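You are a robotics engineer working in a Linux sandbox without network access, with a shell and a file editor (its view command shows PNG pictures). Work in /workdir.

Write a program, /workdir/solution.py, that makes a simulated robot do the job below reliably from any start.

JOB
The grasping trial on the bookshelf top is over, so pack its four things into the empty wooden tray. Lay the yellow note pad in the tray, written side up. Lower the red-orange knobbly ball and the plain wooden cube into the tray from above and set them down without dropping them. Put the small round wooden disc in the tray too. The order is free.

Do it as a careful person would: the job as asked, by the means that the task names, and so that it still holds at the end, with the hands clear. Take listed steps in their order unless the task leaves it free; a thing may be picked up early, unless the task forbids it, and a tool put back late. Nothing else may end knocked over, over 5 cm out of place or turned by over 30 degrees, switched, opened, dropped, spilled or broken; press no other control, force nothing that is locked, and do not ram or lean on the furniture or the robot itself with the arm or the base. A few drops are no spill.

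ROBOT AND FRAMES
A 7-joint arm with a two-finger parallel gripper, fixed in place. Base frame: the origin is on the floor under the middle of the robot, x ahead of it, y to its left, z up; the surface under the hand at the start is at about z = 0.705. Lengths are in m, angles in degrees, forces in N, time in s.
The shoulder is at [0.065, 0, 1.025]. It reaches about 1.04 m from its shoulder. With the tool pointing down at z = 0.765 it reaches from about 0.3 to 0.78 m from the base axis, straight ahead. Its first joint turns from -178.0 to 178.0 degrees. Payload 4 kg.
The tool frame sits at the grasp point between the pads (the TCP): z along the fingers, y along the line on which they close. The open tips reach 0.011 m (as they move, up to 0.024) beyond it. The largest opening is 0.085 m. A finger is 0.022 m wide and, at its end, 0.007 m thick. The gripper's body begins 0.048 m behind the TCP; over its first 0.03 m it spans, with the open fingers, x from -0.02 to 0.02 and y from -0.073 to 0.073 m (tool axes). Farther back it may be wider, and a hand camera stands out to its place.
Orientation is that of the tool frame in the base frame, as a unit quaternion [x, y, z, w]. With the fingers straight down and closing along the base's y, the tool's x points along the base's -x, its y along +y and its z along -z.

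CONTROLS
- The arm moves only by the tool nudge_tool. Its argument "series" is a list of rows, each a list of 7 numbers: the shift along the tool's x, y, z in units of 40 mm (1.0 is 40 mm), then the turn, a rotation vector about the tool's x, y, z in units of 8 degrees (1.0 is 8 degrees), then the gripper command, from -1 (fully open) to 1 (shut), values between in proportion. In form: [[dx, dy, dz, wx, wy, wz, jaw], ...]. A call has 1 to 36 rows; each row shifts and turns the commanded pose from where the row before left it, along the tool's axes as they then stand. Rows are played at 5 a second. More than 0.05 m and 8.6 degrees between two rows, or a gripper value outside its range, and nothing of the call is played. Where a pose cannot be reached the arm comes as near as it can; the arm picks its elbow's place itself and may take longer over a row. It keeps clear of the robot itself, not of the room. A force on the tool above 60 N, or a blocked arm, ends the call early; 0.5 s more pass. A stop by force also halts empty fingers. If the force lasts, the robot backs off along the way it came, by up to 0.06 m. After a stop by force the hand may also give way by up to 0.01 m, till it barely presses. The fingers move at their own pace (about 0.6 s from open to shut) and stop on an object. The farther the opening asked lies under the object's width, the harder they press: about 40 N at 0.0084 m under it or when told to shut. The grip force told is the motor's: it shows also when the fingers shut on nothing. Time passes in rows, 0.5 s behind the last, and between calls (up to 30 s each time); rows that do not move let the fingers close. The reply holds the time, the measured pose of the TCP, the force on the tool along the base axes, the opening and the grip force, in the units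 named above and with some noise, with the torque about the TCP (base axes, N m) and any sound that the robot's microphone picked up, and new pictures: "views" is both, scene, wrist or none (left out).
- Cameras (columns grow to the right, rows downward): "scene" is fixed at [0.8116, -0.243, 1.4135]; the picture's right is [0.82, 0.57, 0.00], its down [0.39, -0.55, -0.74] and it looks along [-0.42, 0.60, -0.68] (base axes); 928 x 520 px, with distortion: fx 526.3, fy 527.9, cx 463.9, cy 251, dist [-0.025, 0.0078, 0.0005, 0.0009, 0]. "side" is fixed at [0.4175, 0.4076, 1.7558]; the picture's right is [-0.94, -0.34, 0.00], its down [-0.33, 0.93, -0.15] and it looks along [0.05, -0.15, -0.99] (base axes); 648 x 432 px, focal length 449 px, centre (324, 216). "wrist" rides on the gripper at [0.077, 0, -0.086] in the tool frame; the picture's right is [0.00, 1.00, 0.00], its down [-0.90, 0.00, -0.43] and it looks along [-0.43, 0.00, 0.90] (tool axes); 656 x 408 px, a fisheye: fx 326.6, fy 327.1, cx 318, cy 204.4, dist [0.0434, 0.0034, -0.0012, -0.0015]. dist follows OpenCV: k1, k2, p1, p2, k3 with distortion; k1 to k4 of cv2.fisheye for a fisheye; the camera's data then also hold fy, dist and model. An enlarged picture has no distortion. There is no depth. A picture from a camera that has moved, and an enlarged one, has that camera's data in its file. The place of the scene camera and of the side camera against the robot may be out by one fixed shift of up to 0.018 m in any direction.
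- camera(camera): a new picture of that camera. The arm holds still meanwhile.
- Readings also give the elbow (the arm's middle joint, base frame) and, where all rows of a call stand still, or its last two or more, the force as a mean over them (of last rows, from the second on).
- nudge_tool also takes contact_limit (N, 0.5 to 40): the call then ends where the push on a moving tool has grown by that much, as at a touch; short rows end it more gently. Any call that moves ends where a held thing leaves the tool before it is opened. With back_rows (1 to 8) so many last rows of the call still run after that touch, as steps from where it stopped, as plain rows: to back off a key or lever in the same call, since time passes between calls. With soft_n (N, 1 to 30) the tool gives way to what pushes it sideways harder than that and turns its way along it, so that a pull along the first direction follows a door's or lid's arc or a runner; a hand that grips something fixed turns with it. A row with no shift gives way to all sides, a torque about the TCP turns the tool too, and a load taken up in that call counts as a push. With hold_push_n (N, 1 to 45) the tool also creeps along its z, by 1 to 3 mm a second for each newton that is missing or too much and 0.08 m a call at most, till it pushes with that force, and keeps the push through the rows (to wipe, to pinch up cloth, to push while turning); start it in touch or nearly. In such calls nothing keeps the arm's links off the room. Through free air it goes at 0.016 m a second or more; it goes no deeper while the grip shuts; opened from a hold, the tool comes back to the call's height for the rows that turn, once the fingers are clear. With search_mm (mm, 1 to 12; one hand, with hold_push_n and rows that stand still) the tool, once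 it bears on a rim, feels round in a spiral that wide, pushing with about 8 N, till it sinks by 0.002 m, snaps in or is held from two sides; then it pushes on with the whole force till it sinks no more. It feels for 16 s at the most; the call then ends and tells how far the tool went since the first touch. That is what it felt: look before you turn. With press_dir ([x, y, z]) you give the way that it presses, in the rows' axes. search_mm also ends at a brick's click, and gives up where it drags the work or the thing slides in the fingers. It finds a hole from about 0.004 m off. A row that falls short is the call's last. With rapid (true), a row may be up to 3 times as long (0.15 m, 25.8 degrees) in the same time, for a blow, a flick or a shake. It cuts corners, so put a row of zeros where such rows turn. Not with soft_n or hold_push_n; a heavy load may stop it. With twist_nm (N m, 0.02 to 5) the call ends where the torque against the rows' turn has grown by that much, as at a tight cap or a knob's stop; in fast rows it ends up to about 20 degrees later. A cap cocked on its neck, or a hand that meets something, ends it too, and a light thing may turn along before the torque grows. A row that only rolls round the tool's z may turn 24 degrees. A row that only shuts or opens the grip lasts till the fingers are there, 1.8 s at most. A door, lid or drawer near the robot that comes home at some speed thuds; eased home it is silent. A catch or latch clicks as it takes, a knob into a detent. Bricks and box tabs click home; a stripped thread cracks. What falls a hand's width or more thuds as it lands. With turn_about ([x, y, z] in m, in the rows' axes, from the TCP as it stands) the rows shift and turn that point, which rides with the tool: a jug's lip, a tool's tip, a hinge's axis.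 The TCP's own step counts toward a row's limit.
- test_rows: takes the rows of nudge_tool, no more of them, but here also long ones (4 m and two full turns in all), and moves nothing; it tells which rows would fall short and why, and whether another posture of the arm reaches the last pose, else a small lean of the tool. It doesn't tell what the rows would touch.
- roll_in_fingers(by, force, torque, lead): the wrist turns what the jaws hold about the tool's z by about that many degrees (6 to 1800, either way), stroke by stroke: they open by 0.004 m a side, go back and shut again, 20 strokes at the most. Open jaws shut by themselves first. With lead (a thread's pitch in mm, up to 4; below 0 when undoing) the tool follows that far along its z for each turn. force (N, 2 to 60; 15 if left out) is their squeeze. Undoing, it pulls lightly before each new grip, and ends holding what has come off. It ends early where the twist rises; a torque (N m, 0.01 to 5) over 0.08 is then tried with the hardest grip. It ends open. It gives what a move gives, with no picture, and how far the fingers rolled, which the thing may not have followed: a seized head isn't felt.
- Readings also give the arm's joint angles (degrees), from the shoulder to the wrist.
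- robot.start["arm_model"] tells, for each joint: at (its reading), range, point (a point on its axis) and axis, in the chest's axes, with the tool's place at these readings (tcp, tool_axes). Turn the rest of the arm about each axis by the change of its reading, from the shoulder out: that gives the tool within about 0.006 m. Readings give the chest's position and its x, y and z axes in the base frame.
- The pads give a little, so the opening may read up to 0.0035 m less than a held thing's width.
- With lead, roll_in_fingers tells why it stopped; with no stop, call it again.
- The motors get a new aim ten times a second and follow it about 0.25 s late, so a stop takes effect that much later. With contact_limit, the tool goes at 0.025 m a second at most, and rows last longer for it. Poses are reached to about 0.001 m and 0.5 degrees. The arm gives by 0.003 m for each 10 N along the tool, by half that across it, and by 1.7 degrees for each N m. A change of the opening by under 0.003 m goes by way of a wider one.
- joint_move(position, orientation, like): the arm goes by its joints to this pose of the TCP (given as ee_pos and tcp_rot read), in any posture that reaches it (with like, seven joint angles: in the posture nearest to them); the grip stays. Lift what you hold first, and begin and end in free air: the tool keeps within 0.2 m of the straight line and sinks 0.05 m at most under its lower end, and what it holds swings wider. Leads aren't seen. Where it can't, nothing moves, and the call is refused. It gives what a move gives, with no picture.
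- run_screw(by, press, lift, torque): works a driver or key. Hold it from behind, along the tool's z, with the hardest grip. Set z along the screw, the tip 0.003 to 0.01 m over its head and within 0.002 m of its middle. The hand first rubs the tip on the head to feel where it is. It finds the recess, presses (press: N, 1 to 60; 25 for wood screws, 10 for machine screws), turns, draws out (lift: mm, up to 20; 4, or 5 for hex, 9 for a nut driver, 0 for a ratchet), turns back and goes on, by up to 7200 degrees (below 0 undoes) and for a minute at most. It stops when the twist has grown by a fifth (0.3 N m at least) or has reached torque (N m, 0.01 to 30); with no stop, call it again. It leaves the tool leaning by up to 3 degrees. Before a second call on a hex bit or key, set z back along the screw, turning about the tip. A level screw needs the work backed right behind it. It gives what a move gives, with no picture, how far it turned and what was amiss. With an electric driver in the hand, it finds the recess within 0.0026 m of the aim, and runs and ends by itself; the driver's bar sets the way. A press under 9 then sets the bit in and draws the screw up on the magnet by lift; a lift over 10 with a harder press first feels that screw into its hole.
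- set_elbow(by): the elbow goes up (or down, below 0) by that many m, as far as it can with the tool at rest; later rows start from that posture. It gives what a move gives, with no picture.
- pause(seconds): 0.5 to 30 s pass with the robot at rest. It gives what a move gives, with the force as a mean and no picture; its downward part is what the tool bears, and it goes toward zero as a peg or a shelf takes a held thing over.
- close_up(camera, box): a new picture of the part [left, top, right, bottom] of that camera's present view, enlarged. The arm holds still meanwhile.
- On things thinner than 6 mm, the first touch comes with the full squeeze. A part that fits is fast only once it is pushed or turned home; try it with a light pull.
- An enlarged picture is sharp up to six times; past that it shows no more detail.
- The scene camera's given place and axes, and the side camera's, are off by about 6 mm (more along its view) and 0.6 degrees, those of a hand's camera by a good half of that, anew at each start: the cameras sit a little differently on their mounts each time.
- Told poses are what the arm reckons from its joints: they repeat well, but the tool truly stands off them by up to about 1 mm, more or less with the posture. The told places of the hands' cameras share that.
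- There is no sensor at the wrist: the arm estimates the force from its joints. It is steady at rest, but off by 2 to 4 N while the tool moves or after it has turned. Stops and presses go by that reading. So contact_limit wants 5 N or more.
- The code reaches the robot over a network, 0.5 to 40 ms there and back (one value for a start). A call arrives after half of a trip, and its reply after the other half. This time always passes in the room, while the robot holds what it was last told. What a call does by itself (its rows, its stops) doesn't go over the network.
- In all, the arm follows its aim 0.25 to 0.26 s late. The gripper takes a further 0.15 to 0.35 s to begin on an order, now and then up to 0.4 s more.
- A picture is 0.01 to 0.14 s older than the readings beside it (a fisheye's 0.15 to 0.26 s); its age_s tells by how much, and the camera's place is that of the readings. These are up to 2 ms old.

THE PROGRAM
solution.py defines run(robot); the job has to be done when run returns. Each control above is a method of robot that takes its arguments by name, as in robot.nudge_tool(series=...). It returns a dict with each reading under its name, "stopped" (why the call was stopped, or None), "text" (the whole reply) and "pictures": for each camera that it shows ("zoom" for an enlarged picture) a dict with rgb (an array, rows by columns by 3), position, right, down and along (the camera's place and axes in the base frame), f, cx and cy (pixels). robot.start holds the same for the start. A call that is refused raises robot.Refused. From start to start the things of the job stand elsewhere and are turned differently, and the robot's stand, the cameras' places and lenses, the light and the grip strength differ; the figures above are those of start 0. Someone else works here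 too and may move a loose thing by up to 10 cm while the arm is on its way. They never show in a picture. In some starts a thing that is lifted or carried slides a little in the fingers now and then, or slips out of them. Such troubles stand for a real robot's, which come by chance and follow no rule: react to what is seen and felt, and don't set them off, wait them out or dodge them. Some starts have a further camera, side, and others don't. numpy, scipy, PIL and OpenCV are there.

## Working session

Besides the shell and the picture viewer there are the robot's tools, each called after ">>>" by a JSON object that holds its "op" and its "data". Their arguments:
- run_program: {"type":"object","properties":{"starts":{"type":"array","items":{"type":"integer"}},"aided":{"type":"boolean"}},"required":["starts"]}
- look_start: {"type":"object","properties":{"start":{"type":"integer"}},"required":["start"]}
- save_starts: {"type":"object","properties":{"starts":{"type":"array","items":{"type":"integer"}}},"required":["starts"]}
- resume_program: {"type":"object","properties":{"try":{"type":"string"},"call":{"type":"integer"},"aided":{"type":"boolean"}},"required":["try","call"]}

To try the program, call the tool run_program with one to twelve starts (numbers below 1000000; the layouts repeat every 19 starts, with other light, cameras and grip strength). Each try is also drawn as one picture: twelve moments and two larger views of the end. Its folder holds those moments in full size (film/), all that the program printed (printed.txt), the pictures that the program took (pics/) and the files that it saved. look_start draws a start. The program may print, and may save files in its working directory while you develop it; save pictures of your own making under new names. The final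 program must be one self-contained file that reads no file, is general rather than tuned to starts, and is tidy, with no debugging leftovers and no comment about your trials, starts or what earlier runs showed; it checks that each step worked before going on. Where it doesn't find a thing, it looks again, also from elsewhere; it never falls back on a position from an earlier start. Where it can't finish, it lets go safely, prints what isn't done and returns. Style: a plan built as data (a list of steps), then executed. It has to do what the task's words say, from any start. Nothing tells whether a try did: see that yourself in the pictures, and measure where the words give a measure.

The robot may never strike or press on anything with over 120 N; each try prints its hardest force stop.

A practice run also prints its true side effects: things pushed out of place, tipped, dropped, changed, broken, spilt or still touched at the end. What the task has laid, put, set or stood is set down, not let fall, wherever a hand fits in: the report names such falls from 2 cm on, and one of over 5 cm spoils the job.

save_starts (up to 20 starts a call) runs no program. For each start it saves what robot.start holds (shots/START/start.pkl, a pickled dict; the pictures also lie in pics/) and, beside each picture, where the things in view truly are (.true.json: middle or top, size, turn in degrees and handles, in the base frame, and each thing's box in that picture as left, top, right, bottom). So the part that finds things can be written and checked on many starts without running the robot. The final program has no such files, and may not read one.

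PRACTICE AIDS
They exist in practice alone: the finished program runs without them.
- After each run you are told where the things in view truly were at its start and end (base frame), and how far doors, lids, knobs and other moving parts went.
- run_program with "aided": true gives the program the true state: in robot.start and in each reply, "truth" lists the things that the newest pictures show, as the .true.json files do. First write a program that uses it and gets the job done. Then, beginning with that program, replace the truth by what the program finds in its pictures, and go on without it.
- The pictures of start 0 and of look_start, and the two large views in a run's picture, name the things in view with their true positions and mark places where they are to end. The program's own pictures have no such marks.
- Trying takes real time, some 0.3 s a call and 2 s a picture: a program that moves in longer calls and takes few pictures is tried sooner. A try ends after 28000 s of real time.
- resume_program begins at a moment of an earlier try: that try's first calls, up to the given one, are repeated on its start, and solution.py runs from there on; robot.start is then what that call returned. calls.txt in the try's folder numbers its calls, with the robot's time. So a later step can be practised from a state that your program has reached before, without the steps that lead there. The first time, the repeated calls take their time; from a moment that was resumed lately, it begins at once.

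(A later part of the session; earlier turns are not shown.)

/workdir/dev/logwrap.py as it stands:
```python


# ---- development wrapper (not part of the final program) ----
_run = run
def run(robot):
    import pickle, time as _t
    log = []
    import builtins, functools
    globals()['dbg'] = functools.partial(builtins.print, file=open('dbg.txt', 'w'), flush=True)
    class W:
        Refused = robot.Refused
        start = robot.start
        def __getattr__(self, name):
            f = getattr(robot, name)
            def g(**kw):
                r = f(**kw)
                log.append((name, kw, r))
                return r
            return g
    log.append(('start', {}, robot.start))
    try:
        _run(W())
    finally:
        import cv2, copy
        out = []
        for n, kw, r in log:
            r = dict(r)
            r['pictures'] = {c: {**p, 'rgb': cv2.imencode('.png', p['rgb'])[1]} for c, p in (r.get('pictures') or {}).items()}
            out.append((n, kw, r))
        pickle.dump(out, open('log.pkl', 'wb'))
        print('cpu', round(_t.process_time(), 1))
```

View /workdir/dev/v1.jpg

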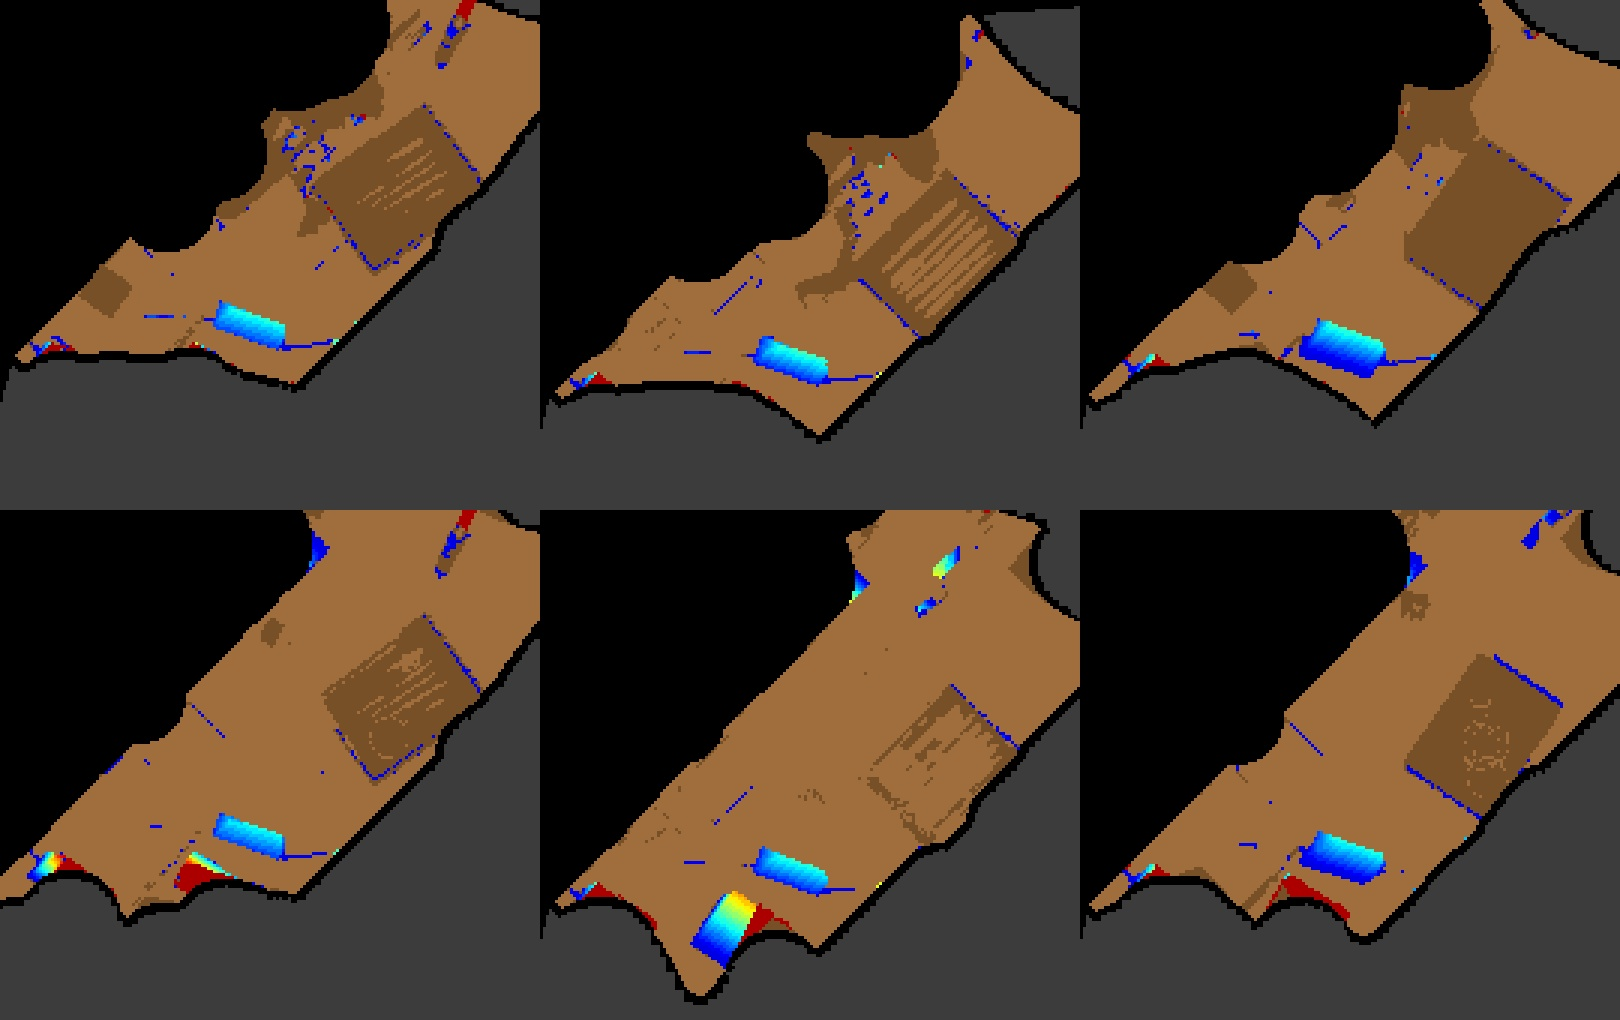

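```bash
cd /workdir/dev; ls -la; cat build.sh; cat p1_head.py p2_world.py p3_vision.py
```

```text
total 2256
drwxr-xr-x 2 agent agent   4096 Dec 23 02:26 .
drwxr-xr-x 7 agent agent   4096 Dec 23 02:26 ..
-rw-r--r-- 1 agent agent   6019 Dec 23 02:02 aided.py
-rwxr-xr-x 1 agent agent    223 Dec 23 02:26 build.sh
-rw-r--r-- 1 agent agent   1401 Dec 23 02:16 cal.pkl
-rw-r--r-- 1 agent agent    848 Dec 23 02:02 common.py
-rw-r--r-- 1 agent agent    295 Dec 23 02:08 lib.py
-rw-r--r-- 1 agent agent    989 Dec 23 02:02 logwrap.py
-rw-r--r-- 1 agent agent    659 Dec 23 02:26 p1_head.py
-rw-r--r-- 1 agent agent   9833 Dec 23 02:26 p2_world.py
-rw-r--r-- 1 agent agent  11025 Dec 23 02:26 p3_vision.py
-rw-r--r-- 1 agent agent   3085 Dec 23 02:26 p4_map.py
-rw-r--r-- 1 agent agent   5987 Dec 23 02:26 p5_plan.py
-rw-r--r-- 1 agent agent   3872 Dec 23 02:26 p6_arm.py
-rw-r--r-- 1 agent agent  14121 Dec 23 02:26 p7_job.py
-rw-r--r-- 1 agent agent 578934 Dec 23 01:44 sheetA.jpg
-rw-r--r-- 1 agent agent 668826 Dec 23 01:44 sheetB.jpg
-rw-r--r-- 1 agent agent   1700 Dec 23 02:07 stats.py
-rw-r--r-- 1 agent agent    419 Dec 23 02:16 t_cal.py
-rw-r--r-- 1 agent agent   2128 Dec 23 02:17 t_det.py
-rw-r--r-- 1 agent agent    708 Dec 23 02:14 t_fing.py
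-rw-r--r-- 1 agent agent   1076 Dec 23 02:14 t_fing2.py
-rw-r--r-- 1 agent agent    826 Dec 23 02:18 t_fixed.py
-rw-r--r-- 1 agent agent   1012 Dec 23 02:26 t_map.py
-rw-r--r-- 1 agent agent   1628 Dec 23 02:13 t_true.py
-rw-r--r-- 1 agent agent   1600 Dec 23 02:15 t_true2.py
-rw-r--r-- 1 agent agent    701 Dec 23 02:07 tmpcam.py
-rw-r--r-- 1 agent agent   1315 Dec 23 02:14 truecal.pkl
-rw-r--r-- 1 agent agent   1507 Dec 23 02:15 truecal2.pkl
-rw-r--r-- 1 agent agent 222520 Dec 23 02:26 v1.jpg
-rw-r--r-- 1 agent agent 680683 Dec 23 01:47 v2.jpg
#!/bin/bash
cd /workdir/dev
if [ "$1" = final ]; then cat p[0-9]_*.py | grep -v '^ *dbg(' > ../solution.py
else cat p[0-9]_*.py $1 logwrap.py > ../solution.py; fi
python3 -m py_compile ../solution.py; rm -rf ../__pycache__
"""Pack the note pad, the disc, the cube and the ball into the wooden tray.

The fixed cameras tell roughly where things are. The hand camera, calibrated on the grain of the
shelf top, measures them by fitting their shapes to its pictures. Grasps and places are chosen with
a model of the hand, and every step is checked by sight and by feel before the next one begins.
"""
from collections import Counter, namedtuple
from dataclasses import dataclass, replace
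from functools import cache, cached_property
from itertools import combinations, product

import cv2
import numpy as np
from scipy import ndimage
from scipy.spatial.transform import Rotation, Slerp

SHELF_Z = 0.705          # the stated height of the shelf top; the calibration refines it
UP = np.array([0.0, 0.0, 1.0])


class Trouble(Exception):
    """A step did not work out."""


# ---------------------------------------------------------------------------------------------
# The things and their shapes
# ---------------------------------------------------------------------------------------------

@dataclass(frozen=True)
class Kind:
    """What a thing is like."""
    name: str
    form: str
    size: tuple
    tint: tuple              # log G, log R/G and log G/B, less those of the shelf top
    rough: float = 0.0004    # how far its real outline strays from the plain form
    tip_gap: float = 0.008   # how far over its foot the finger tips stay
    give: float = 0.0        # how much narrower it gets in a firm grip

    @property
    def half(self):
        return np.array(self.size) / 2


PAD = Kind("note pad", "box", (0.076, 0.076, 0.011), (0.65, -0.41, -0.10), tip_gap=0.0018)
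CUBE = Kind("wooden cube", "box", (0.05, 0.05, 0.05), (0.66, -0.36, -0.24))
DISC = Kind("wooden disc", "cylinder", (0.039, 0.039, 0.022), (0.50, -0.24, -0.15), tip_gap=0.003)
BALL = Kind("knobbly ball", "ball", (0.062, 0.062, 0.062), (-0.30, 0.46, -0.06), rough=0.0018, give=0.015)
TRAY = Kind("tray", "tray", (0.26, 0.2, 0.035), (0.37, -0.27, -0.06), rough=0.001)
FINGERS = Kind("fingers", "fingers", (0.022, 0.085, 0.038), (-1.0, -0.46, -0.47))
TRAY_WALL, TRAY_FLOOR = 0.01, 0.0055
SHELF_TINT, PAPER_TINT = (0.0, 0.0, 0.0), (0.8, -0.46, -0.47)


def unit(vectors):
    return vectors / (np.linalg.norm(vectors, axis=-1, keepdims=True) + 1e-12)


def turned(yaw):
    return Rotation.from_euler("z", yaw, degrees=True).as_matrix()


def heading(vector):
    return np.degrees(np.arctan2(vector[..., 1], vector[..., 0]))


def wrapped(angle):
    return (angle + 180) % 360 - 180


def lattice(*ticks):
    return np.stack(np.meshgrid(*ticks, indexing="ij"), -1)


def circle(count):
    angles = np.arange(count) * 2 * np.pi / count
    return np.stack([np.cos(angles), np.sin(angles), 0 * angles], -1)


def box_edges(half, shows):
    """Points and tangents along each edge of a box for whose two faces shows(face, face) holds."""
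    points, tangents = [], []
    for (i, j), signs in product(combinations(range(3), 2), product((-1, 1), repeat=2)):
        if shows((i, signs[0]), (j, signs[1])):
            along = np.eye(3)[3 - i - j]
            middle = half * (signs[0] * np.eye(3)[i] + signs[1] * np.eye(3)[j])
            for share in np.linspace(-0.88, 0.88, int(20 * (half @ along) / half.max())):
                points.append(middle + share * half * along)
                tangents.append(along)
    return np.array(points), np.array(tangents)


def box_points(box, spacing):
    """Points spread over the faces of a box (low corner, high corner)."""
    counts = np.ceil(np.abs(box[1] - box[0]) / spacing).astype(int) + 1
    points = lattice(*map(np.linspace, box[0], box[1], counts)).reshape(-1, 3)
    return points[(np.isclose(points, box[0]) | np.isclose(points, box[1])).any(1)]


def box_distance(excess):
    """Signed distance to a box, from how far a point lies beyond each pair of its faces."""
    return np.linalg.norm(np.maximum(excess, 0), axis=-1) + np.minimum(excess.max(-1), 0)


@dataclass(frozen=True, eq=False)
class Pose:
    centre: np.ndarray
    axes: np.ndarray

    def local(self, points):
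        return (points - self.centre) @ self.axes

    def placed(self, points):
        return self.centre + points @ self.axes.T

    def moved(self, step):
        """Shifted by step[:3] and turned by the rotation vector step[3:]."""
        return replace(self, centre=self.centre + step[:3],
                       axes=Rotation.from_rotvec(step[3:]).as_matrix() @ self.axes)

    def raised(self, by):
        return replace(self, centre=self.centre + by * UP)

    def no_lower_than(self, height):
        return self.raised(max(0.0, height - self.centre[2]))

    def carried(self, before, after):
        """Taken along by a body that goes from the pose before to the pose after."""
        return replace(self, centre=after.placed(before.local(self.centre)),
                       axes=after.axes @ before.axes.T @ self.axes)


@dataclass(frozen=True, eq=False)
class Thing(Pose):
    """A thing at a pose; score (0 to 1) tells how well a picture bore that out."""
    kind: Kind
    score: float = 0.0

    @cached_property
    def hull(self):
        """Points that span the thing."""
        half = self.kind.half
        if self.kind.form == "ball":
            rings = [circle(16) * np.cos(angle) + UP * np.sin(angle) for angle in np.radians(range(-90, 91, 30))]
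            return self.placed(half * np.vstack(rings))
        if self.kind.form == "cylinder":
            return self.placed(half * np.vstack([circle(24) - UP, circle(24) + UP]))
        return self.placed(box_points(np.array([-half, half]), half[0] / 3))

    @property
    def foot(self):
        return self.hull[:, 2].min()

    @property
    def top(self):
        return self.hull[:, 2].max()

    @property
    def tilt(self):
        return np.degrees(np.arccos(min(1.0, abs(self.axes[2, 2]))))

    def outline(self, eye):
        """Points and tangents of the edges that show from eye."""
        half, eye = self.kind.half, self.local(eye)
        if self.kind.form == "ball":
            ring = Rotation.align_vectors([eye], [UP])[0].apply(circle(60))
            sine = half[0] / np.linalg.norm(eye)
            points = half[0] * (ring * np.sqrt(max(1 - sine ** 2, 0)) + unit(eye) * sine)
            tangents = np.cross(unit(eye), ring)
        elif self.kind.form == "cylinder":
            ring, ends = np.tile(circle(48), (2, 1)), np.repeat([UP, -UP], 48, 0)
            points = (ring + ends) * half
            shows = (((eye - points) * ring).sum(1) > 0) | (((eye - points) * ends).sum(1) > 0)
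            points, tangents = points[shows], np.cross(UP, ring[shows])
        elif self.kind.form == "fingers":
            ends = FINGER_EDGES + [0, half[1], 0]
            ends = np.concatenate([ends, ends * [1, -1, 1]])
            points = np.linspace(ends[:, 0], ends[:, 1], 8).reshape(-1, 3)
            tangents = np.tile(unit(ends[:, 1] - ends[:, 0]), (8, 1))
        else:
            points, tangents = box_edges(half, lambda *faces: any(s * eye[i] > half[i] for i, s in faces))
            if self.kind.form == "tray":
                inner = box_edges(half - [TRAY_WALL, TRAY_WALL, 0], lambda *faces: (2, 1) in faces)
                points, tangents = np.vstack([points, inner[0]]), np.vstack([tangents, inner[1]])
        return self.placed(points), tangents @ self.axes.T

    def face(self):
        """Points that show the thing's own colour from above."""
        points = lattice(*[np.linspace(-0.85, 0.85, 9)] * 2, [0.0 if self.kind is BALL else 1.0]).reshape(-1, 3)
        if self.kind.form in ("ball", "cylinder"):
            points = points[np.hypot(points[:, 0], points[:, 1]) < 0.87]
        return self.placed(points * self.kind.half)

    def distance(self, points):
        """Signed distance of points to the thing; of the tray only the walls count."""
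        local, half = self.local(points), self.kind.half
        if self.kind.form == "ball":      # nothing that comes from above gets under it
            return np.linalg.norm(np.maximum(points - self.centre, [-np.inf, -np.inf, 0]), axis=-1) - half[0]
        if self.kind.form == "cylinder":
            across = np.linalg.norm(local[..., :2], axis=-1) - half[0]
        else:
            across = box_distance(np.abs(local[..., :2]) - half[:2])
        if self.kind.form == "tray":
            across = np.abs(across + TRAY_WALL / 2) - TRAY_WALL / 2
        return box_distance(np.stack([across, np.abs(local[..., 2]) - half[2]], -1))

    def covers(self, points, margin=0.0):
        """Whether points lie over or under the thing, grown by margin."""
        local, half = self.local(points)[..., :2], self.kind.half[:2]
        if self.kind.form in ("ball", "cylinder"):
            return np.linalg.norm(local, axis=-1) < half[0] + margin
        return (np.abs(local) < half + margin).all(-1)


# ---------------------------------------------------------------------------------------------
# The hand's shape
# ---------------------------------------------------------------------------------------------

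FULL_OPENING = 0.085
# The edges of an open finger that the hand camera sees (tool frame, y from the finger's inner face).
FINGER_EDGES = np.array([[(11, 2, 7.6), (11, 6.5, 7.6)], [(11, 2.5, -26.7), (11, 6.5, -26.7)],
                         [(11, 1.7, -24), (11, 1.7, 6)], [(11, 7, -24), (11, 7, 6)],
                         [(-8, 0.3, 10.8), (8, 0.3, 10.8)], [(-11, 0.35, -20), (-11, 0.35, 4)]]) / 1000


def tip_depth(opening):
    """How far the finger tips reach beyond the TCP; they swing forward as they close."""
    return 0.024 - 0.013 * (opening / FULL_OPENING) ** 2.8


def hand_parts(opening):
    """The hand as boxes (low corner, high corner) in the tool frame, the six finger parts first."""
    y, tip = opening / 2, tip_depth(opening)
    finger = [((-0.011, y, tip - 0.038), (0.011, y + 0.007, tip)),
              ((-0.011, y, tip - 0.040), (0.011, y + 0.015, tip - 0.007)),
              ((-0.020, y, -0.048), (0.020, y + 0.032, tip - 0.040))]
    body = [((-0.020, -0.073, -0.105), (0.020, 0.073, -0.048)),      # linkage
            ((-0.060, -0.040, -0.140), (0.040, 0.040, -0.080)),      # housing
            ((0.040, -0.016, -0.125), (0.108, 0.016, -0.075))]       # camera
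    return np.concatenate([finger, np.multiply(finger, [1, -1, 1]), body])


@cache
def hand_points(opening):
    return np.vstack([box_points(part, 0.008) for part in hand_parts(opening)])


# ---------------------------------------------------------------------------------------------
# Seeing
# ---------------------------------------------------------------------------------------------

EDGE_WEIGHTS = (1, 2, 2)     # a change of hue counts for more than one of brightness


def sample(image, pixels):
    """The image's values at pixels (..., 2); zero outside it."""
    flat = np.clip(pixels, -9, 9999).reshape(-1, 2).astype(np.float32)
    padded = np.pad(flat, ((0, -len(flat) % 512), (0, 0))).reshape(-1, 512, 2)
    values = cv2.remap(np.asarray(image, np.float32), padded, None, cv2.INTER_LINEAR)
    return values.reshape(-1, *image.shape[2:])[:len(flat)].reshape(pixels.shape[:-1] + image.shape[2:])


def tool_pose(reply):
    return Pose(np.array(reply["ee_pos"]), Rotation.from_quat(reply["tcp_rot"]).as_matrix())


class View:
    """One picture of a reply. mount is the hand camera's true place in the tool frame."""

    def __init__(self, reply, camera, mount=None):
        self.picture, self.tool = reply["pictures"][camera], tool_pose(reply)
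        self.axes = np.column_stack([self.picture[key] for key in ("right", "down", "along")])
        self.eye = np.array(self.picture["position"]) if mount is None else self.tool.placed(mount)
        self.open_sight = np.pad(np.ones(np.subtract(self.picture["rgb"].shape[:2], 6), np.float32), 3)
        if camera == "wrist":
            for part in hand_parts(max(reply["opening"], 0))[:6]:
                self.hide(self.tool.placed(box_points(part, 0.02)))

    def hide(self, points):
        """Marks the pixels that a convex body covers as telling nothing."""
        patch = cv2.convexHull(self.project(points).astype(np.int32))
        cv2.fillConvexPoly(self.open_sight, patch, 0)
        cv2.polylines(self.open_sight, [patch], True, 0, 7)

    def project(self, points):
        lens = self.picture
        x, y, z = np.moveaxis((points - self.eye) @ self.axes, -1, 0)
        if lens.get("model") == "fisheye":
            radius = np.hypot(x, y) + 1e-12
            angle = np.minimum(np.arctan2(radius, z), 1.5)
            scale = angle * np.polyval([*lens["dist"][3::-1], 1], angle ** 2) / radius
            x, y = x * scale, y * scale
        else:
            k1, k2, p1, p2, k3 = lens.get("dist", np.zeros(5))
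            z = np.maximum(z, np.hypot(x, y) / 1.6 + 1e-9)
            x, y = x / z, y / z
            r2 = x * x + y * y
            scale = np.polyval([k3, k2, k1, 1], r2)
            x, y = (x * scale + 2 * p1 * x * y + p2 * (r2 + 2 * x * x),
                    y * scale + 2 * p2 * x * y + p1 * (r2 + 2 * y * y))
        return np.stack([lens["cx"] + lens["f"] * x, lens["cy"] + lens.get("fy", lens["f"]) * y], -1)

    def at(self, image, points):
        return sample(image, self.project(points))

    @cached_property
    def colours(self):
        """Each pixel's log G, log R/G and log G/B."""
        smooth = cv2.GaussianBlur(np.asarray(self.picture["rgb"], np.float32), (0, 0), 0.8)
        red, green, blue = np.moveaxis(np.log(smooth + 4), -1, 0)
        return np.stack([green, red - green, green - blue], -1)

    @cached_property
    def shelf_colour(self):
        """The colour of the shelf top here; tints go by it, which takes out the light and the colour cast."""
        wood = (self.colours > [3.6, 0.3, 0.25]).all(-1) & (self.colours[..., 1] < 0.7)
        return np.median(self.colours[wood], 0) if wood.mean() > 0.04 else np.array([4.6, 0.45, 0.45])

    def likeness(self, tint, colours=None, leeway=0.09):
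        """0 to 1 for each pixel (or each of colours): how near it is to tint. Shade counts for little."""
        green, redness, yellowness = np.moveaxis(self.colours if colours is None else colours, -1, 0)
        want, white = np.float32(self.shelf_colour + tint), np.float32(np.log(258))
        level = green - yellowness + want[2]      # judged by blue, the last channel to be overexposed
        want_red, want_green = np.minimum(level + want[1], white), np.minimum(level, white)
        off = ((redness - want_red + want_green) ** 2 + (green - want_green) ** 2) / leeway ** 2
        return np.exp(-0.5 * (off + ((level - want[0]) / 0.6) ** 2))

    @cached_property
    def edges(self):
        """0 to 1 for each pixel: how clearly an edge passes by."""
        slopes = [cv2.Sobel(self.colours, -1, *order, scale=0.25) * np.float32(EDGE_WEIGHTS) for order in ((1, 0), (0, 1))]
        return cv2.dilate(edginess(np.linalg.norm(np.dstack(slopes), axis=-1) / 2), np.ones((3, 3)))


def edge_evidence(view, thing, reach=0.0):
    """How strong an edge runs along the thing's outline, and up to reach to either side of it.

    Returns the offsets, the contrast for each outline point and offset, and by how many offsets each
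    point moves for a unit step of Thing.moved. It returns None where too little of the thing shows.
    """
    points, tangents = thing.outline(view.eye)
    shows = (view.at(view.open_sight, points) > 0.5) | (thing.kind is FINGERS)
    if shows.mean() < 0.15:
        return None
    points, tangents = points[shows], tangents[shows]
    pixels = view.project(points)
    flow = np.stack([view.project(points + 1e-5 * axis) - pixels for axis in np.eye(3)], -1) / 1e-5
    pixels_per_metre = view.picture["f"] / np.linalg.norm(thing.centre - view.eye)
    grain = max(1.0, thing.kind.rough * pixels_per_metre)
    along = grain * unit(np.einsum("nij,nj->ni", flow, tangents))
    across = along[:, ::-1] * [1, -1]
    shift = np.einsum("ni,nij->nj", across, flow) / grain ** 2
    last = 4 + np.ceil(reach * pixels_per_metre / grain)
    offsets = np.arange(-last, last + 0.1, 0.5)
    spots = pixels[:, None] + offsets[:, None] * across[:, None]

    def change(way):
        step = sample(view.colours, spots + way[:, None]) - sample(view.colours, spots - way[:, None])
        return np.linalg.norm(step * ([0, 1.5, 0] if thing.kind is BALL else EDGE_WEIGHTS), axis=-1)

    contrast = np.maximum(change(across) - change(along), 0)
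    return offsets, contrast, np.hstack([shift, np.cross(points - thing.centre, shift)])


def edginess(contrast):
    return contrast ** 2 / (contrast ** 2 + 0.09 ** 2)


def snap(view, thing, spans):
    """The thing moved, by up to spans (as in Thing.moved), to where its edges fit best."""
    spans = np.asarray(spans)
    count = 1 + 2 * min(8, round(4000 ** (1 / np.count_nonzero(spans)) / 2))
    steps = lattice(*[np.linspace(-span, span, count) if span else [0] for span in spans]).reshape(-1, 6)
    evidence = edge_evidence(view, thing, 1.5 * (spans[:3].max() + spans[3:].max() * thing.kind.half[0]))
    if evidence is None:
        return thing
    offsets, contrast, motion = evidence
    strength = ndimage.gaussian_filter1d(edginess(contrast / 1.5), len(offsets) / count / 4, axis=1)
    columns = np.clip(np.rint(2 * (steps @ motion.T - offsets[0])).astype(int), 0, len(offsets) - 1)
    return thing.moved(steps[strength[np.arange(len(motion)), columns].sum(1).argmax()])


def fit(view, thing, spans, share=0.75):
    """The thing fitted to the picture within spans, with its score; a full score wants that share of it in sight."""
    spans = np.multiply(spans, {"ball": [1, 1, 1, 0, 0, 0], "cylinder": [1, 1, 1, 1, 1, 0]}.get(thing.kind.form, 1))
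    thing = snap(view, snap(view, thing, spans), spans / 3)
    scale = (spans > 0) * np.repeat([0.002, 0.05], 3)
    for _ in range(4):
        evidence = edge_evidence(view, thing)
        if evidence is None:
            return replace(thing, score=0.0)
        offsets, contrast, motion = evidence
        pull = contrast ** 3 * np.exp(-0.5 * (offsets / 1.5) ** 2) + 1e-12
        miss = pull @ offsets / pull.sum(1)
        support = edginess(contrast[:, np.abs(offsets) <= 1].max(1))
        weight = support / np.sqrt(1 + miss ** 2)
        system = weight[:, None] * motion * scale
        thing = thing.moved(scale * np.linalg.solve(system.T @ system + np.eye(6), system.T @ (weight * miss)))
    face = thing.face()
    sight = view.at(view.open_sight, face)
    colour = sight @ view.likeness(thing.kind.tint, view.at(view.colours, face)) / (sight.sum() + 1e-6)
    edges = support.sum() / max(len(support), share * len(thing.outline(view.eye)[0]))
    return replace(thing, score=float(edges * min(1, 0.2 + 1.3 * colour)))


def top_answer(colour, edges, kind, yaw, cell):
    """For maps seen from above: how well the thing's top, at each cell, is filled by its colour and framed by edges."""
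    count = int(np.linalg.norm(kind.half[:2]) / cell) + 2
    points = lattice(*[np.arange(-count, count + 1) * cell] * 2, [0.0])[:, :, 0]
    top = Thing(np.zeros(3), turned(yaw), kind)
    inside, frame = top.covers(points), top.covers(points, cell / 2) & ~top.covers(points, -cell / 2)
    filled, framed = (cv2.filter2D(layer, -1, np.float32(mask / mask.sum()))
                      for layer, mask in ((colour, inside), (edges, frame)))
    return filled * framed ** 2


def detect(view, kind, near, radius, ground, count=5):
    """Fitted poses of kind within radius of near, the best first. ground(point) is the height it stands on."""
    cell = 0.006 if kind is TRAY else 0.003
    ticks = np.arange(-radius - kind.size[0], radius + kind.size[0], cell)
    height = ground(near) + (kind.half[2] if kind is BALL else kind.size[2])
    plane = lattice(near[0] + ticks, near[1] + ticks, [height])[:, :, 0]
    colour, edges = (view.at(layer * view.open_sight, plane) for layer in (view.likeness(kind.tint), view.edges))
    yaws = {"box": range(0, 90, 10), "tray": range(0, 180, 4)}.get(kind.form, [0])
    answers = np.array([top_answer(colour, edges, kind, yaw, cell) for yaw in yaws])
    best = np.where(np.linalg.norm((plane - near)[..., :2], axis=-1) <= radius, answers.max(0), 0)
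    spans = (0.02, 0.02, 0, 0, 0, 0.1) if kind is TRAY else (0.012, 0.012, 0, 0, 0, 0.3)
    found = []
    while len(found) < count and best.max() > 0.01:
        i, j = np.unravel_index(best.argmax(), best.shape)
        best[np.linalg.norm(plane - plane[i, j], axis=-1) < 0.4 * kind.size[1]] = 0
        centre = np.array([*plane[i, j, :2], ground(plane[i, j]) + kind.half[2]])
        found.append(fit(view, Thing(centre, turned(yaws[answers[:, i, j].argmax()]), kind), spans))
    return sorted(found, key=lambda thing: -thing.score)


def camera_mount(reply):
    """The hand camera's true place in the tool frame, from where the open fingers show in its picture."""
    view = View(reply, "wrist")
    fingers = Thing(view.tool.centre, view.tool.axes, FINGERS)
    for span in (0.013, 0.004):
        fingers = fit(view, fingers, (span, span, span, 0, 0, 0))
    return fingers.local(view.eye)


def shows_writing(view, pad):
    """Whether there are dark strokes on the pad's upper side."""
    ticks = np.linspace(-0.8, 0.8, 64)
    light = view.at(view.colours[..., 0], pad.placed(lattice(ticks, ticks, [1.0])[:, :, 0] * PAD.half))
    return np.mean(cv2.morphologyEx(light, cv2.MORPH_BLACKHAT, np.ones((7, 7))) > 0.08) > 0.01
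```

```bash
cd /workdir/dev; cat p4_map.py p5_plan.py p6_arm.py
```

```text
class Surroundings:
    """Where the shelf top ends and what else stands on it, carved out of the hand camera's pictures.

    Space is free where a picture shows the shelf top, paper or a thing of the job behind it.
    """
    CELL, LEVELS, EXTENT = 0.006, 24, 1.1
    WALL_GAP = 0.02          # the room that is counted on behind the shelf's far edge

    def __init__(self):
        ticks = np.arange(-self.EXTENT, self.EXTENT, self.CELL)
        self.cells = lattice(ticks, ticks, [SHELF_Z])[:, :, 0]
        self.wood, self.bare, self.foreign = np.zeros((3, len(ticks), len(ticks)), bool)
        self.free = np.zeros((len(ticks), len(ticks), self.LEVELS), bool)

    def add(self, view):
        def over(mask, points):
            return view.at(mask * view.open_sight, points) > 0.5

        def without_specks(mask, size):
            return cv2.medianBlur(np.uint8(mask), size) > 0

        near = np.linalg.norm(self.cells - view.eye, axis=-1) < 1.9 * (view.eye[2] - SHELF_Z)
        wood = without_specks(view.likeness(SHELF_TINT) > 0.15, 3)
        paper = without_specks(view.likeness(PAPER_TINT) > 0.4, 21)
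        known = without_specks(np.max([view.likeness(kind.tint) for kind in (PAD, DISC, BALL)], 0) > 0.15, 5)
        self.wood[near] |= over(wood, self.cells[near])
        self.bare[near] |= over(wood | paper, self.cells[near])
        self.foreign[near] |= over(~(wood | paper | known), self.cells[near])
        columns = self.cells[near][:, None] + np.outer(np.arange(self.LEVELS) * self.CELL, UP)
        self.free[near] |= over(wood | paper | known, columns)

    def shelf(self, things):
        """The cells of the shelf top, with the gaps closed where something stands on it."""
        seen = ndimage.binary_opening(self.wood, iterations=2)
        seen |= np.any([thing.covers(self.cells) for thing in things], 0)
        radius = 0.1 / self.CELL
        return ndimage.distance_transform_edt(ndimage.distance_transform_edt(~seen) <= radius) > radius

    def heights(self, things):
        """For each cell, how high something other than the things may stand on it."""
        taken = self.foreign & ~self.bare & self.shelf(things)
        taken &= ~np.any([thing.covers(self.cells, 0.006) for thing in things], 0)
        return taken * np.maximum(self.CELL * np.cumprod(~self.free, -1).sum(-1), 0.015)

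    def wall_distance(self, things):
        """For each cell, how far it is from the wall, which is taken to rise behind the shelf."""
        offsets = (self.cells - SHOULDER)[..., :2]
        bearing, radius = np.rint(heading(offsets)).astype(int) % 360, np.linalg.norm(offsets, axis=-1)
        edge = ndimage.maximum(radius * self.shelf(things), bearing, np.arange(360))
        behind = radius > np.where(edge > 0, edge + self.WALL_GAP, self.EXTENT)[bearing]
        return self.CELL * (ndimage.distance_transform_edt(~behind) - ndimage.distance_transform_edt(behind))

    def index(self, points):
        """Points as fractional indices of cell and level."""
        return np.moveaxis((points - self.cells[0, 0]) / self.CELL, -1, 0)


# ---------------------------------------------------------------------------------------------
# Choosing grasps and places
# ---------------------------------------------------------------------------------------------

SHOULDER = np.array([0.06, 0.0, 1.025])
WRIST = np.array([0.0, 0.0, -0.31])      # the wrist joint in the tool frame
WRIST_REACH = (0.27, 0.722)              # its distance from the shoulder, short of the elbow's stops
WRIST_ROOM = 0.11                        # it keeps this far from the wall and from what hangs there
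ROOM = 0.012                             # the clearance that the hand would like to have
LEANS = (0, 6, 12, 18, 24, 30)


def tool_axes(yaw, lean):
    """Fingers down with the camera on the side of yaw, and their tips leaning towards that side."""
    return Rotation.from_euler("ZY", [yaw, -lean], degrees=True).as_matrix() @ np.diag([1.0, -1.0, -1.0])


def bearing(point):
    return heading(point - SHOULDER)


def opening_for(kind):
    return min(FULL_OPENING, kind.size[0] + 0.014 + 2 * kind.rough)


class Space:
    """The room that the hand has round a place: among the things, the clutter and the wall."""

    def __init__(self, surroundings, things, near, but):
        self.surroundings, self.others = surroundings, [thing for thing in things if thing.kind is not but]
        self.wall = surroundings.wall_distance(things)
        self.corner = np.maximum(surroundings.index(near).astype(int) - 50, 0) * [1, 1, 0]
        heights = surroundings.heights(things)[self.corner[0]:, self.corner[1]:][:100, :100]
        empty = heights[..., None] <= surroundings.CELL * np.arange(surroundings.LEVELS + 8)
        self.clutter = surroundings.CELL * (ndimage.distance_transform_edt(empty) - 0.5
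                                            - ndimage.distance_transform_edt(~empty)) + empty.all()

    def wall_distance(self, points):
        return ndimage.map_coordinates(self.wall, self.surroundings.index(points)[:2], order=1, mode="nearest")

    def clearance(self, points):
        index = self.surroundings.index(points) - self.corner[:, None]
        return min(ndimage.map_coordinates(self.clutter, index, order=1, mode="nearest").min(),
                   self.wall_distance(points).min(), *[thing.distance(points).min() for thing in self.others])

    def reaches(self, pose):
        """Whether the arm can bring the tool straight down to pose."""
        wrists = np.array([pose.raised(lift).placed(WRIST) for lift in (0, 0.1)])
        spans = np.linalg.norm(wrists - SHOULDER, axis=1)
        return (WRIST_REACH[0] < spans.min() and spans.max() < WRIST_REACH[1]
                and self.wall_distance(wrists).min() > WRIST_ROOM)

    def best(self, options, points):
        """Of (cost, tool pose) options the one with room for points (tool frame), and its clearance."""
        best, least = None, np.inf
        for cost, pose in sorted(options, key=lambda option: option[0]):
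            if cost >= least:
                break
            if self.reaches(pose):
                clearance = self.clearance(pose.placed(points))
                cost += 10 * max(0.0, ROOM - clearance) ** 2 / ROOM
                if cost < least:
                    best, least = (pose, clearance), cost
        if best is None:
            raise Trouble("it is out of reach")
        return best


def twist_cost(pose):
    """The wrist's last joint is at mid-range with the camera on the far side, and at its stop opposite."""
    twist = abs(wrapped(heading(pose.axes[:, 0]) - bearing(pose.centre)))
    return 0.0001 * twist + 0.002 * max(0.0, twist - 150)


def choose_slot(kind, tray, packed):
    """The middle of a free quarter of the tray; the nearer ones are for the flat things."""
    quarters = [np.array([x, y, 0]) for x, y in product((-1, 1), repeat=2)]
    free = [quarter for quarter in quarters
            if not any((tray.local(thing.centre) * quarter)[:2].min() > 0 for thing in packed)]
    slots = sorted((tray.placed(quarter * 0.45 * (TRAY.half - TRAY_WALL)) for quarter in free),
                   key=lambda slot: np.linalg.norm(slot - SHOULDER))
    waiting = [flat for flat in (PAD, DISC) if all(thing.kind is not flat for thing in packed)]
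    return slots[waiting.index(kind) if kind in waiting else len(waiting)]


def choose_grasp(space, thing, slot):
    """A tool pose round the thing, leaning as much as it takes to reach slot, and its clearance."""
    kind = thing.kind
    needed = next((lean for lean in LEANS if space.reaches(Pose(slot, tool_axes(bearing(slot) + 30, lean)))),
                  LEANS[-1])
    options = []
    for yaw, lean in product(range(0, 360, 90 if kind.form == "box" else 10), LEANS):
        pose = Pose(thing.centre, thing.axes @ tool_axes(yaw, lean))
        tips = thing.local(pose.placed(hand_points(kind.size[0] - kind.give)))[:, 2].min()
        back = max(0.0, kind.tip_gap - kind.half[2] - tips)
        pose = replace(pose, centre=thing.centre + back * thing.axes[:, 2])
        options.append((twist_cost(pose) + max(0.004 * (needed - lean), 0.001 * (lean - needed)), pose))
    return space.best(options, hand_points(opening_for(kind)))


def choose_place(space, held, tool, tray, slot):
    """A tool pose that has the held thing lie flat on the tray's floor near slot, and its clearance."""
    room = TRAY.half[:2] - TRAY_WALL - held.kind.half[:2] - 0.004
    height = TRAY_FLOOR - TRAY.half[2] + held.kind.half[2]
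    spots = tray.placed(lattice(*[np.linspace(-r, r, int(r / 0.003)) for r in room], [height]).reshape(-1, 3))
    options = []
    for yaw in range(0, 360, 15):
        pose = tool.carried(held, Pose(slot, tray.axes @ turned(yaw)))
        cost = twist_cost(pose) + 0.01 * (held.kind.form == "box" and yaw % 90 != 0)
        options += [(cost + np.hypot(*shift[:2]), Pose(pose.centre + shift, pose.axes)) for shift in spots - slot]
    return space.best(options, np.vstack([hand_points(opening_for(held.kind)), tool.local(held.hull)]))


# ---------------------------------------------------------------------------------------------
# Moving
# ---------------------------------------------------------------------------------------------

class Arm:
    """Takes the tool along straight lines and keeps the newest reply."""
    ROW_SHIFT, ROW_TURN, ROW_TIME, MOST_ROWS = 0.04, 8.0, 0.2, 36

    def __init__(self, robot):
        self.robot, self.reply, self.asked_opening = robot, robot.start, FULL_OPENING

    @property
    def pose(self):
        return tool_pose(self.reply)

    @property
    def opening(self):
        return self.reply["opening"]

    def line(self, start, goal, speed):
        """Poses a row apart from start to goal; the hand turns the way round that its last joint allows."""
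        yaws = [heading(pose.axes[:, 1]) for pose in (start, goal)]
        joint = self.reply["joint angles"][6] - wrapped(bearing(goal.centre) - bearing(start.centre))
        turn = wrapped(yaws[1] - yaws[0])
        if abs(turn) > 10:
            turn = wrapped(joint + turn) - joint
        leans = Rotation.from_matrix([turned(-yaw) @ pose.axes for yaw, pose in zip(yaws, (start, goal))])
        angle = abs(turn) + np.degrees((leans[0].inv() * leans[1]).magnitude())
        way = goal.centre - start.centre
        count = int(max(np.linalg.norm(way) / (speed * self.ROW_TIME), angle / self.ROW_TURN)) + 1
        return [Pose(start.centre + share * way,
                     turned(yaws[0] + share * turn) @ Slerp([0, 1], leans)(share).as_matrix())
                for share in np.linspace(0, 1, count + 1)[1:]]

    def play(self, goals, speed, rest, views="none", **options):
        """Goes through goals and then rests for so many rows. Returns why it was stopped, if it was."""
        poses = [self.pose]
        for goal in goals:
            poses += self.line(poses[-1], goal, speed)
        poses += [poses[-1]] * rest
        rows = []
        for before, after in zip(poses, poses[1:]):
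            turn = Rotation.from_matrix(before.axes.T @ after.axes).as_rotvec(degrees=True)
            rows.append(np.r_[before.local(after.centre) / self.ROW_SHIFT, turn / self.ROW_TURN,
                              1 - 2 * self.asked_opening / FULL_OPENING].tolist())
        while rows:
            series, rows = rows[:self.MOST_ROWS], rows[self.MOST_ROWS:]
            self.reply = self.robot.nudge_tool(series=series, views="none" if rows else views, **options)
            if self.reply["stopped"]:
                break
        return self.reply["stopped"]

    def move(self, *goals, speed=0.2):
        """Moves through free air."""
        stopped = self.play(goals, speed, rest=2)
        if stopped:
            raise Trouble(stopped)
        if np.linalg.norm(self.pose.centre - goals[-1].centre) > 0.015:
            raise Trouble("the arm fell short")

    def feel(self, goal, speed=0.025):
        """Moves slowly till the goal or till the tool touches something; returns whether it was stopped."""
        return bool(self.play([goal], speed, rest=2, contact_limit=6))

    def set_opening(self, opening):
        self.asked_opening = opening
        self.play([], 0, rest=3)

    def picture(self, camera):
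        return {**self.reply, **self.robot.camera(camera=camera)}

    def reset(self, towards):
        """Goes, in free air, to an elbow-up posture that faces a point."""
        angle = bearing(towards)
        position = SHOULDER + turned(angle) @ [0.42, 0, -0.07]
        orientation = Rotation.from_matrix(tool_axes(angle, 0)).as_quat()
        try:
            self.reply = self.robot.joint_move(position=position.tolist(), orientation=orientation.tolist(),
                                               like=[float(angle), 20, 0, 100, 0, 60, 0])
        except self.robot.Refused:
            self.play([Pose(position, tool_axes(angle, 0))], 0.2, rest=2)
```

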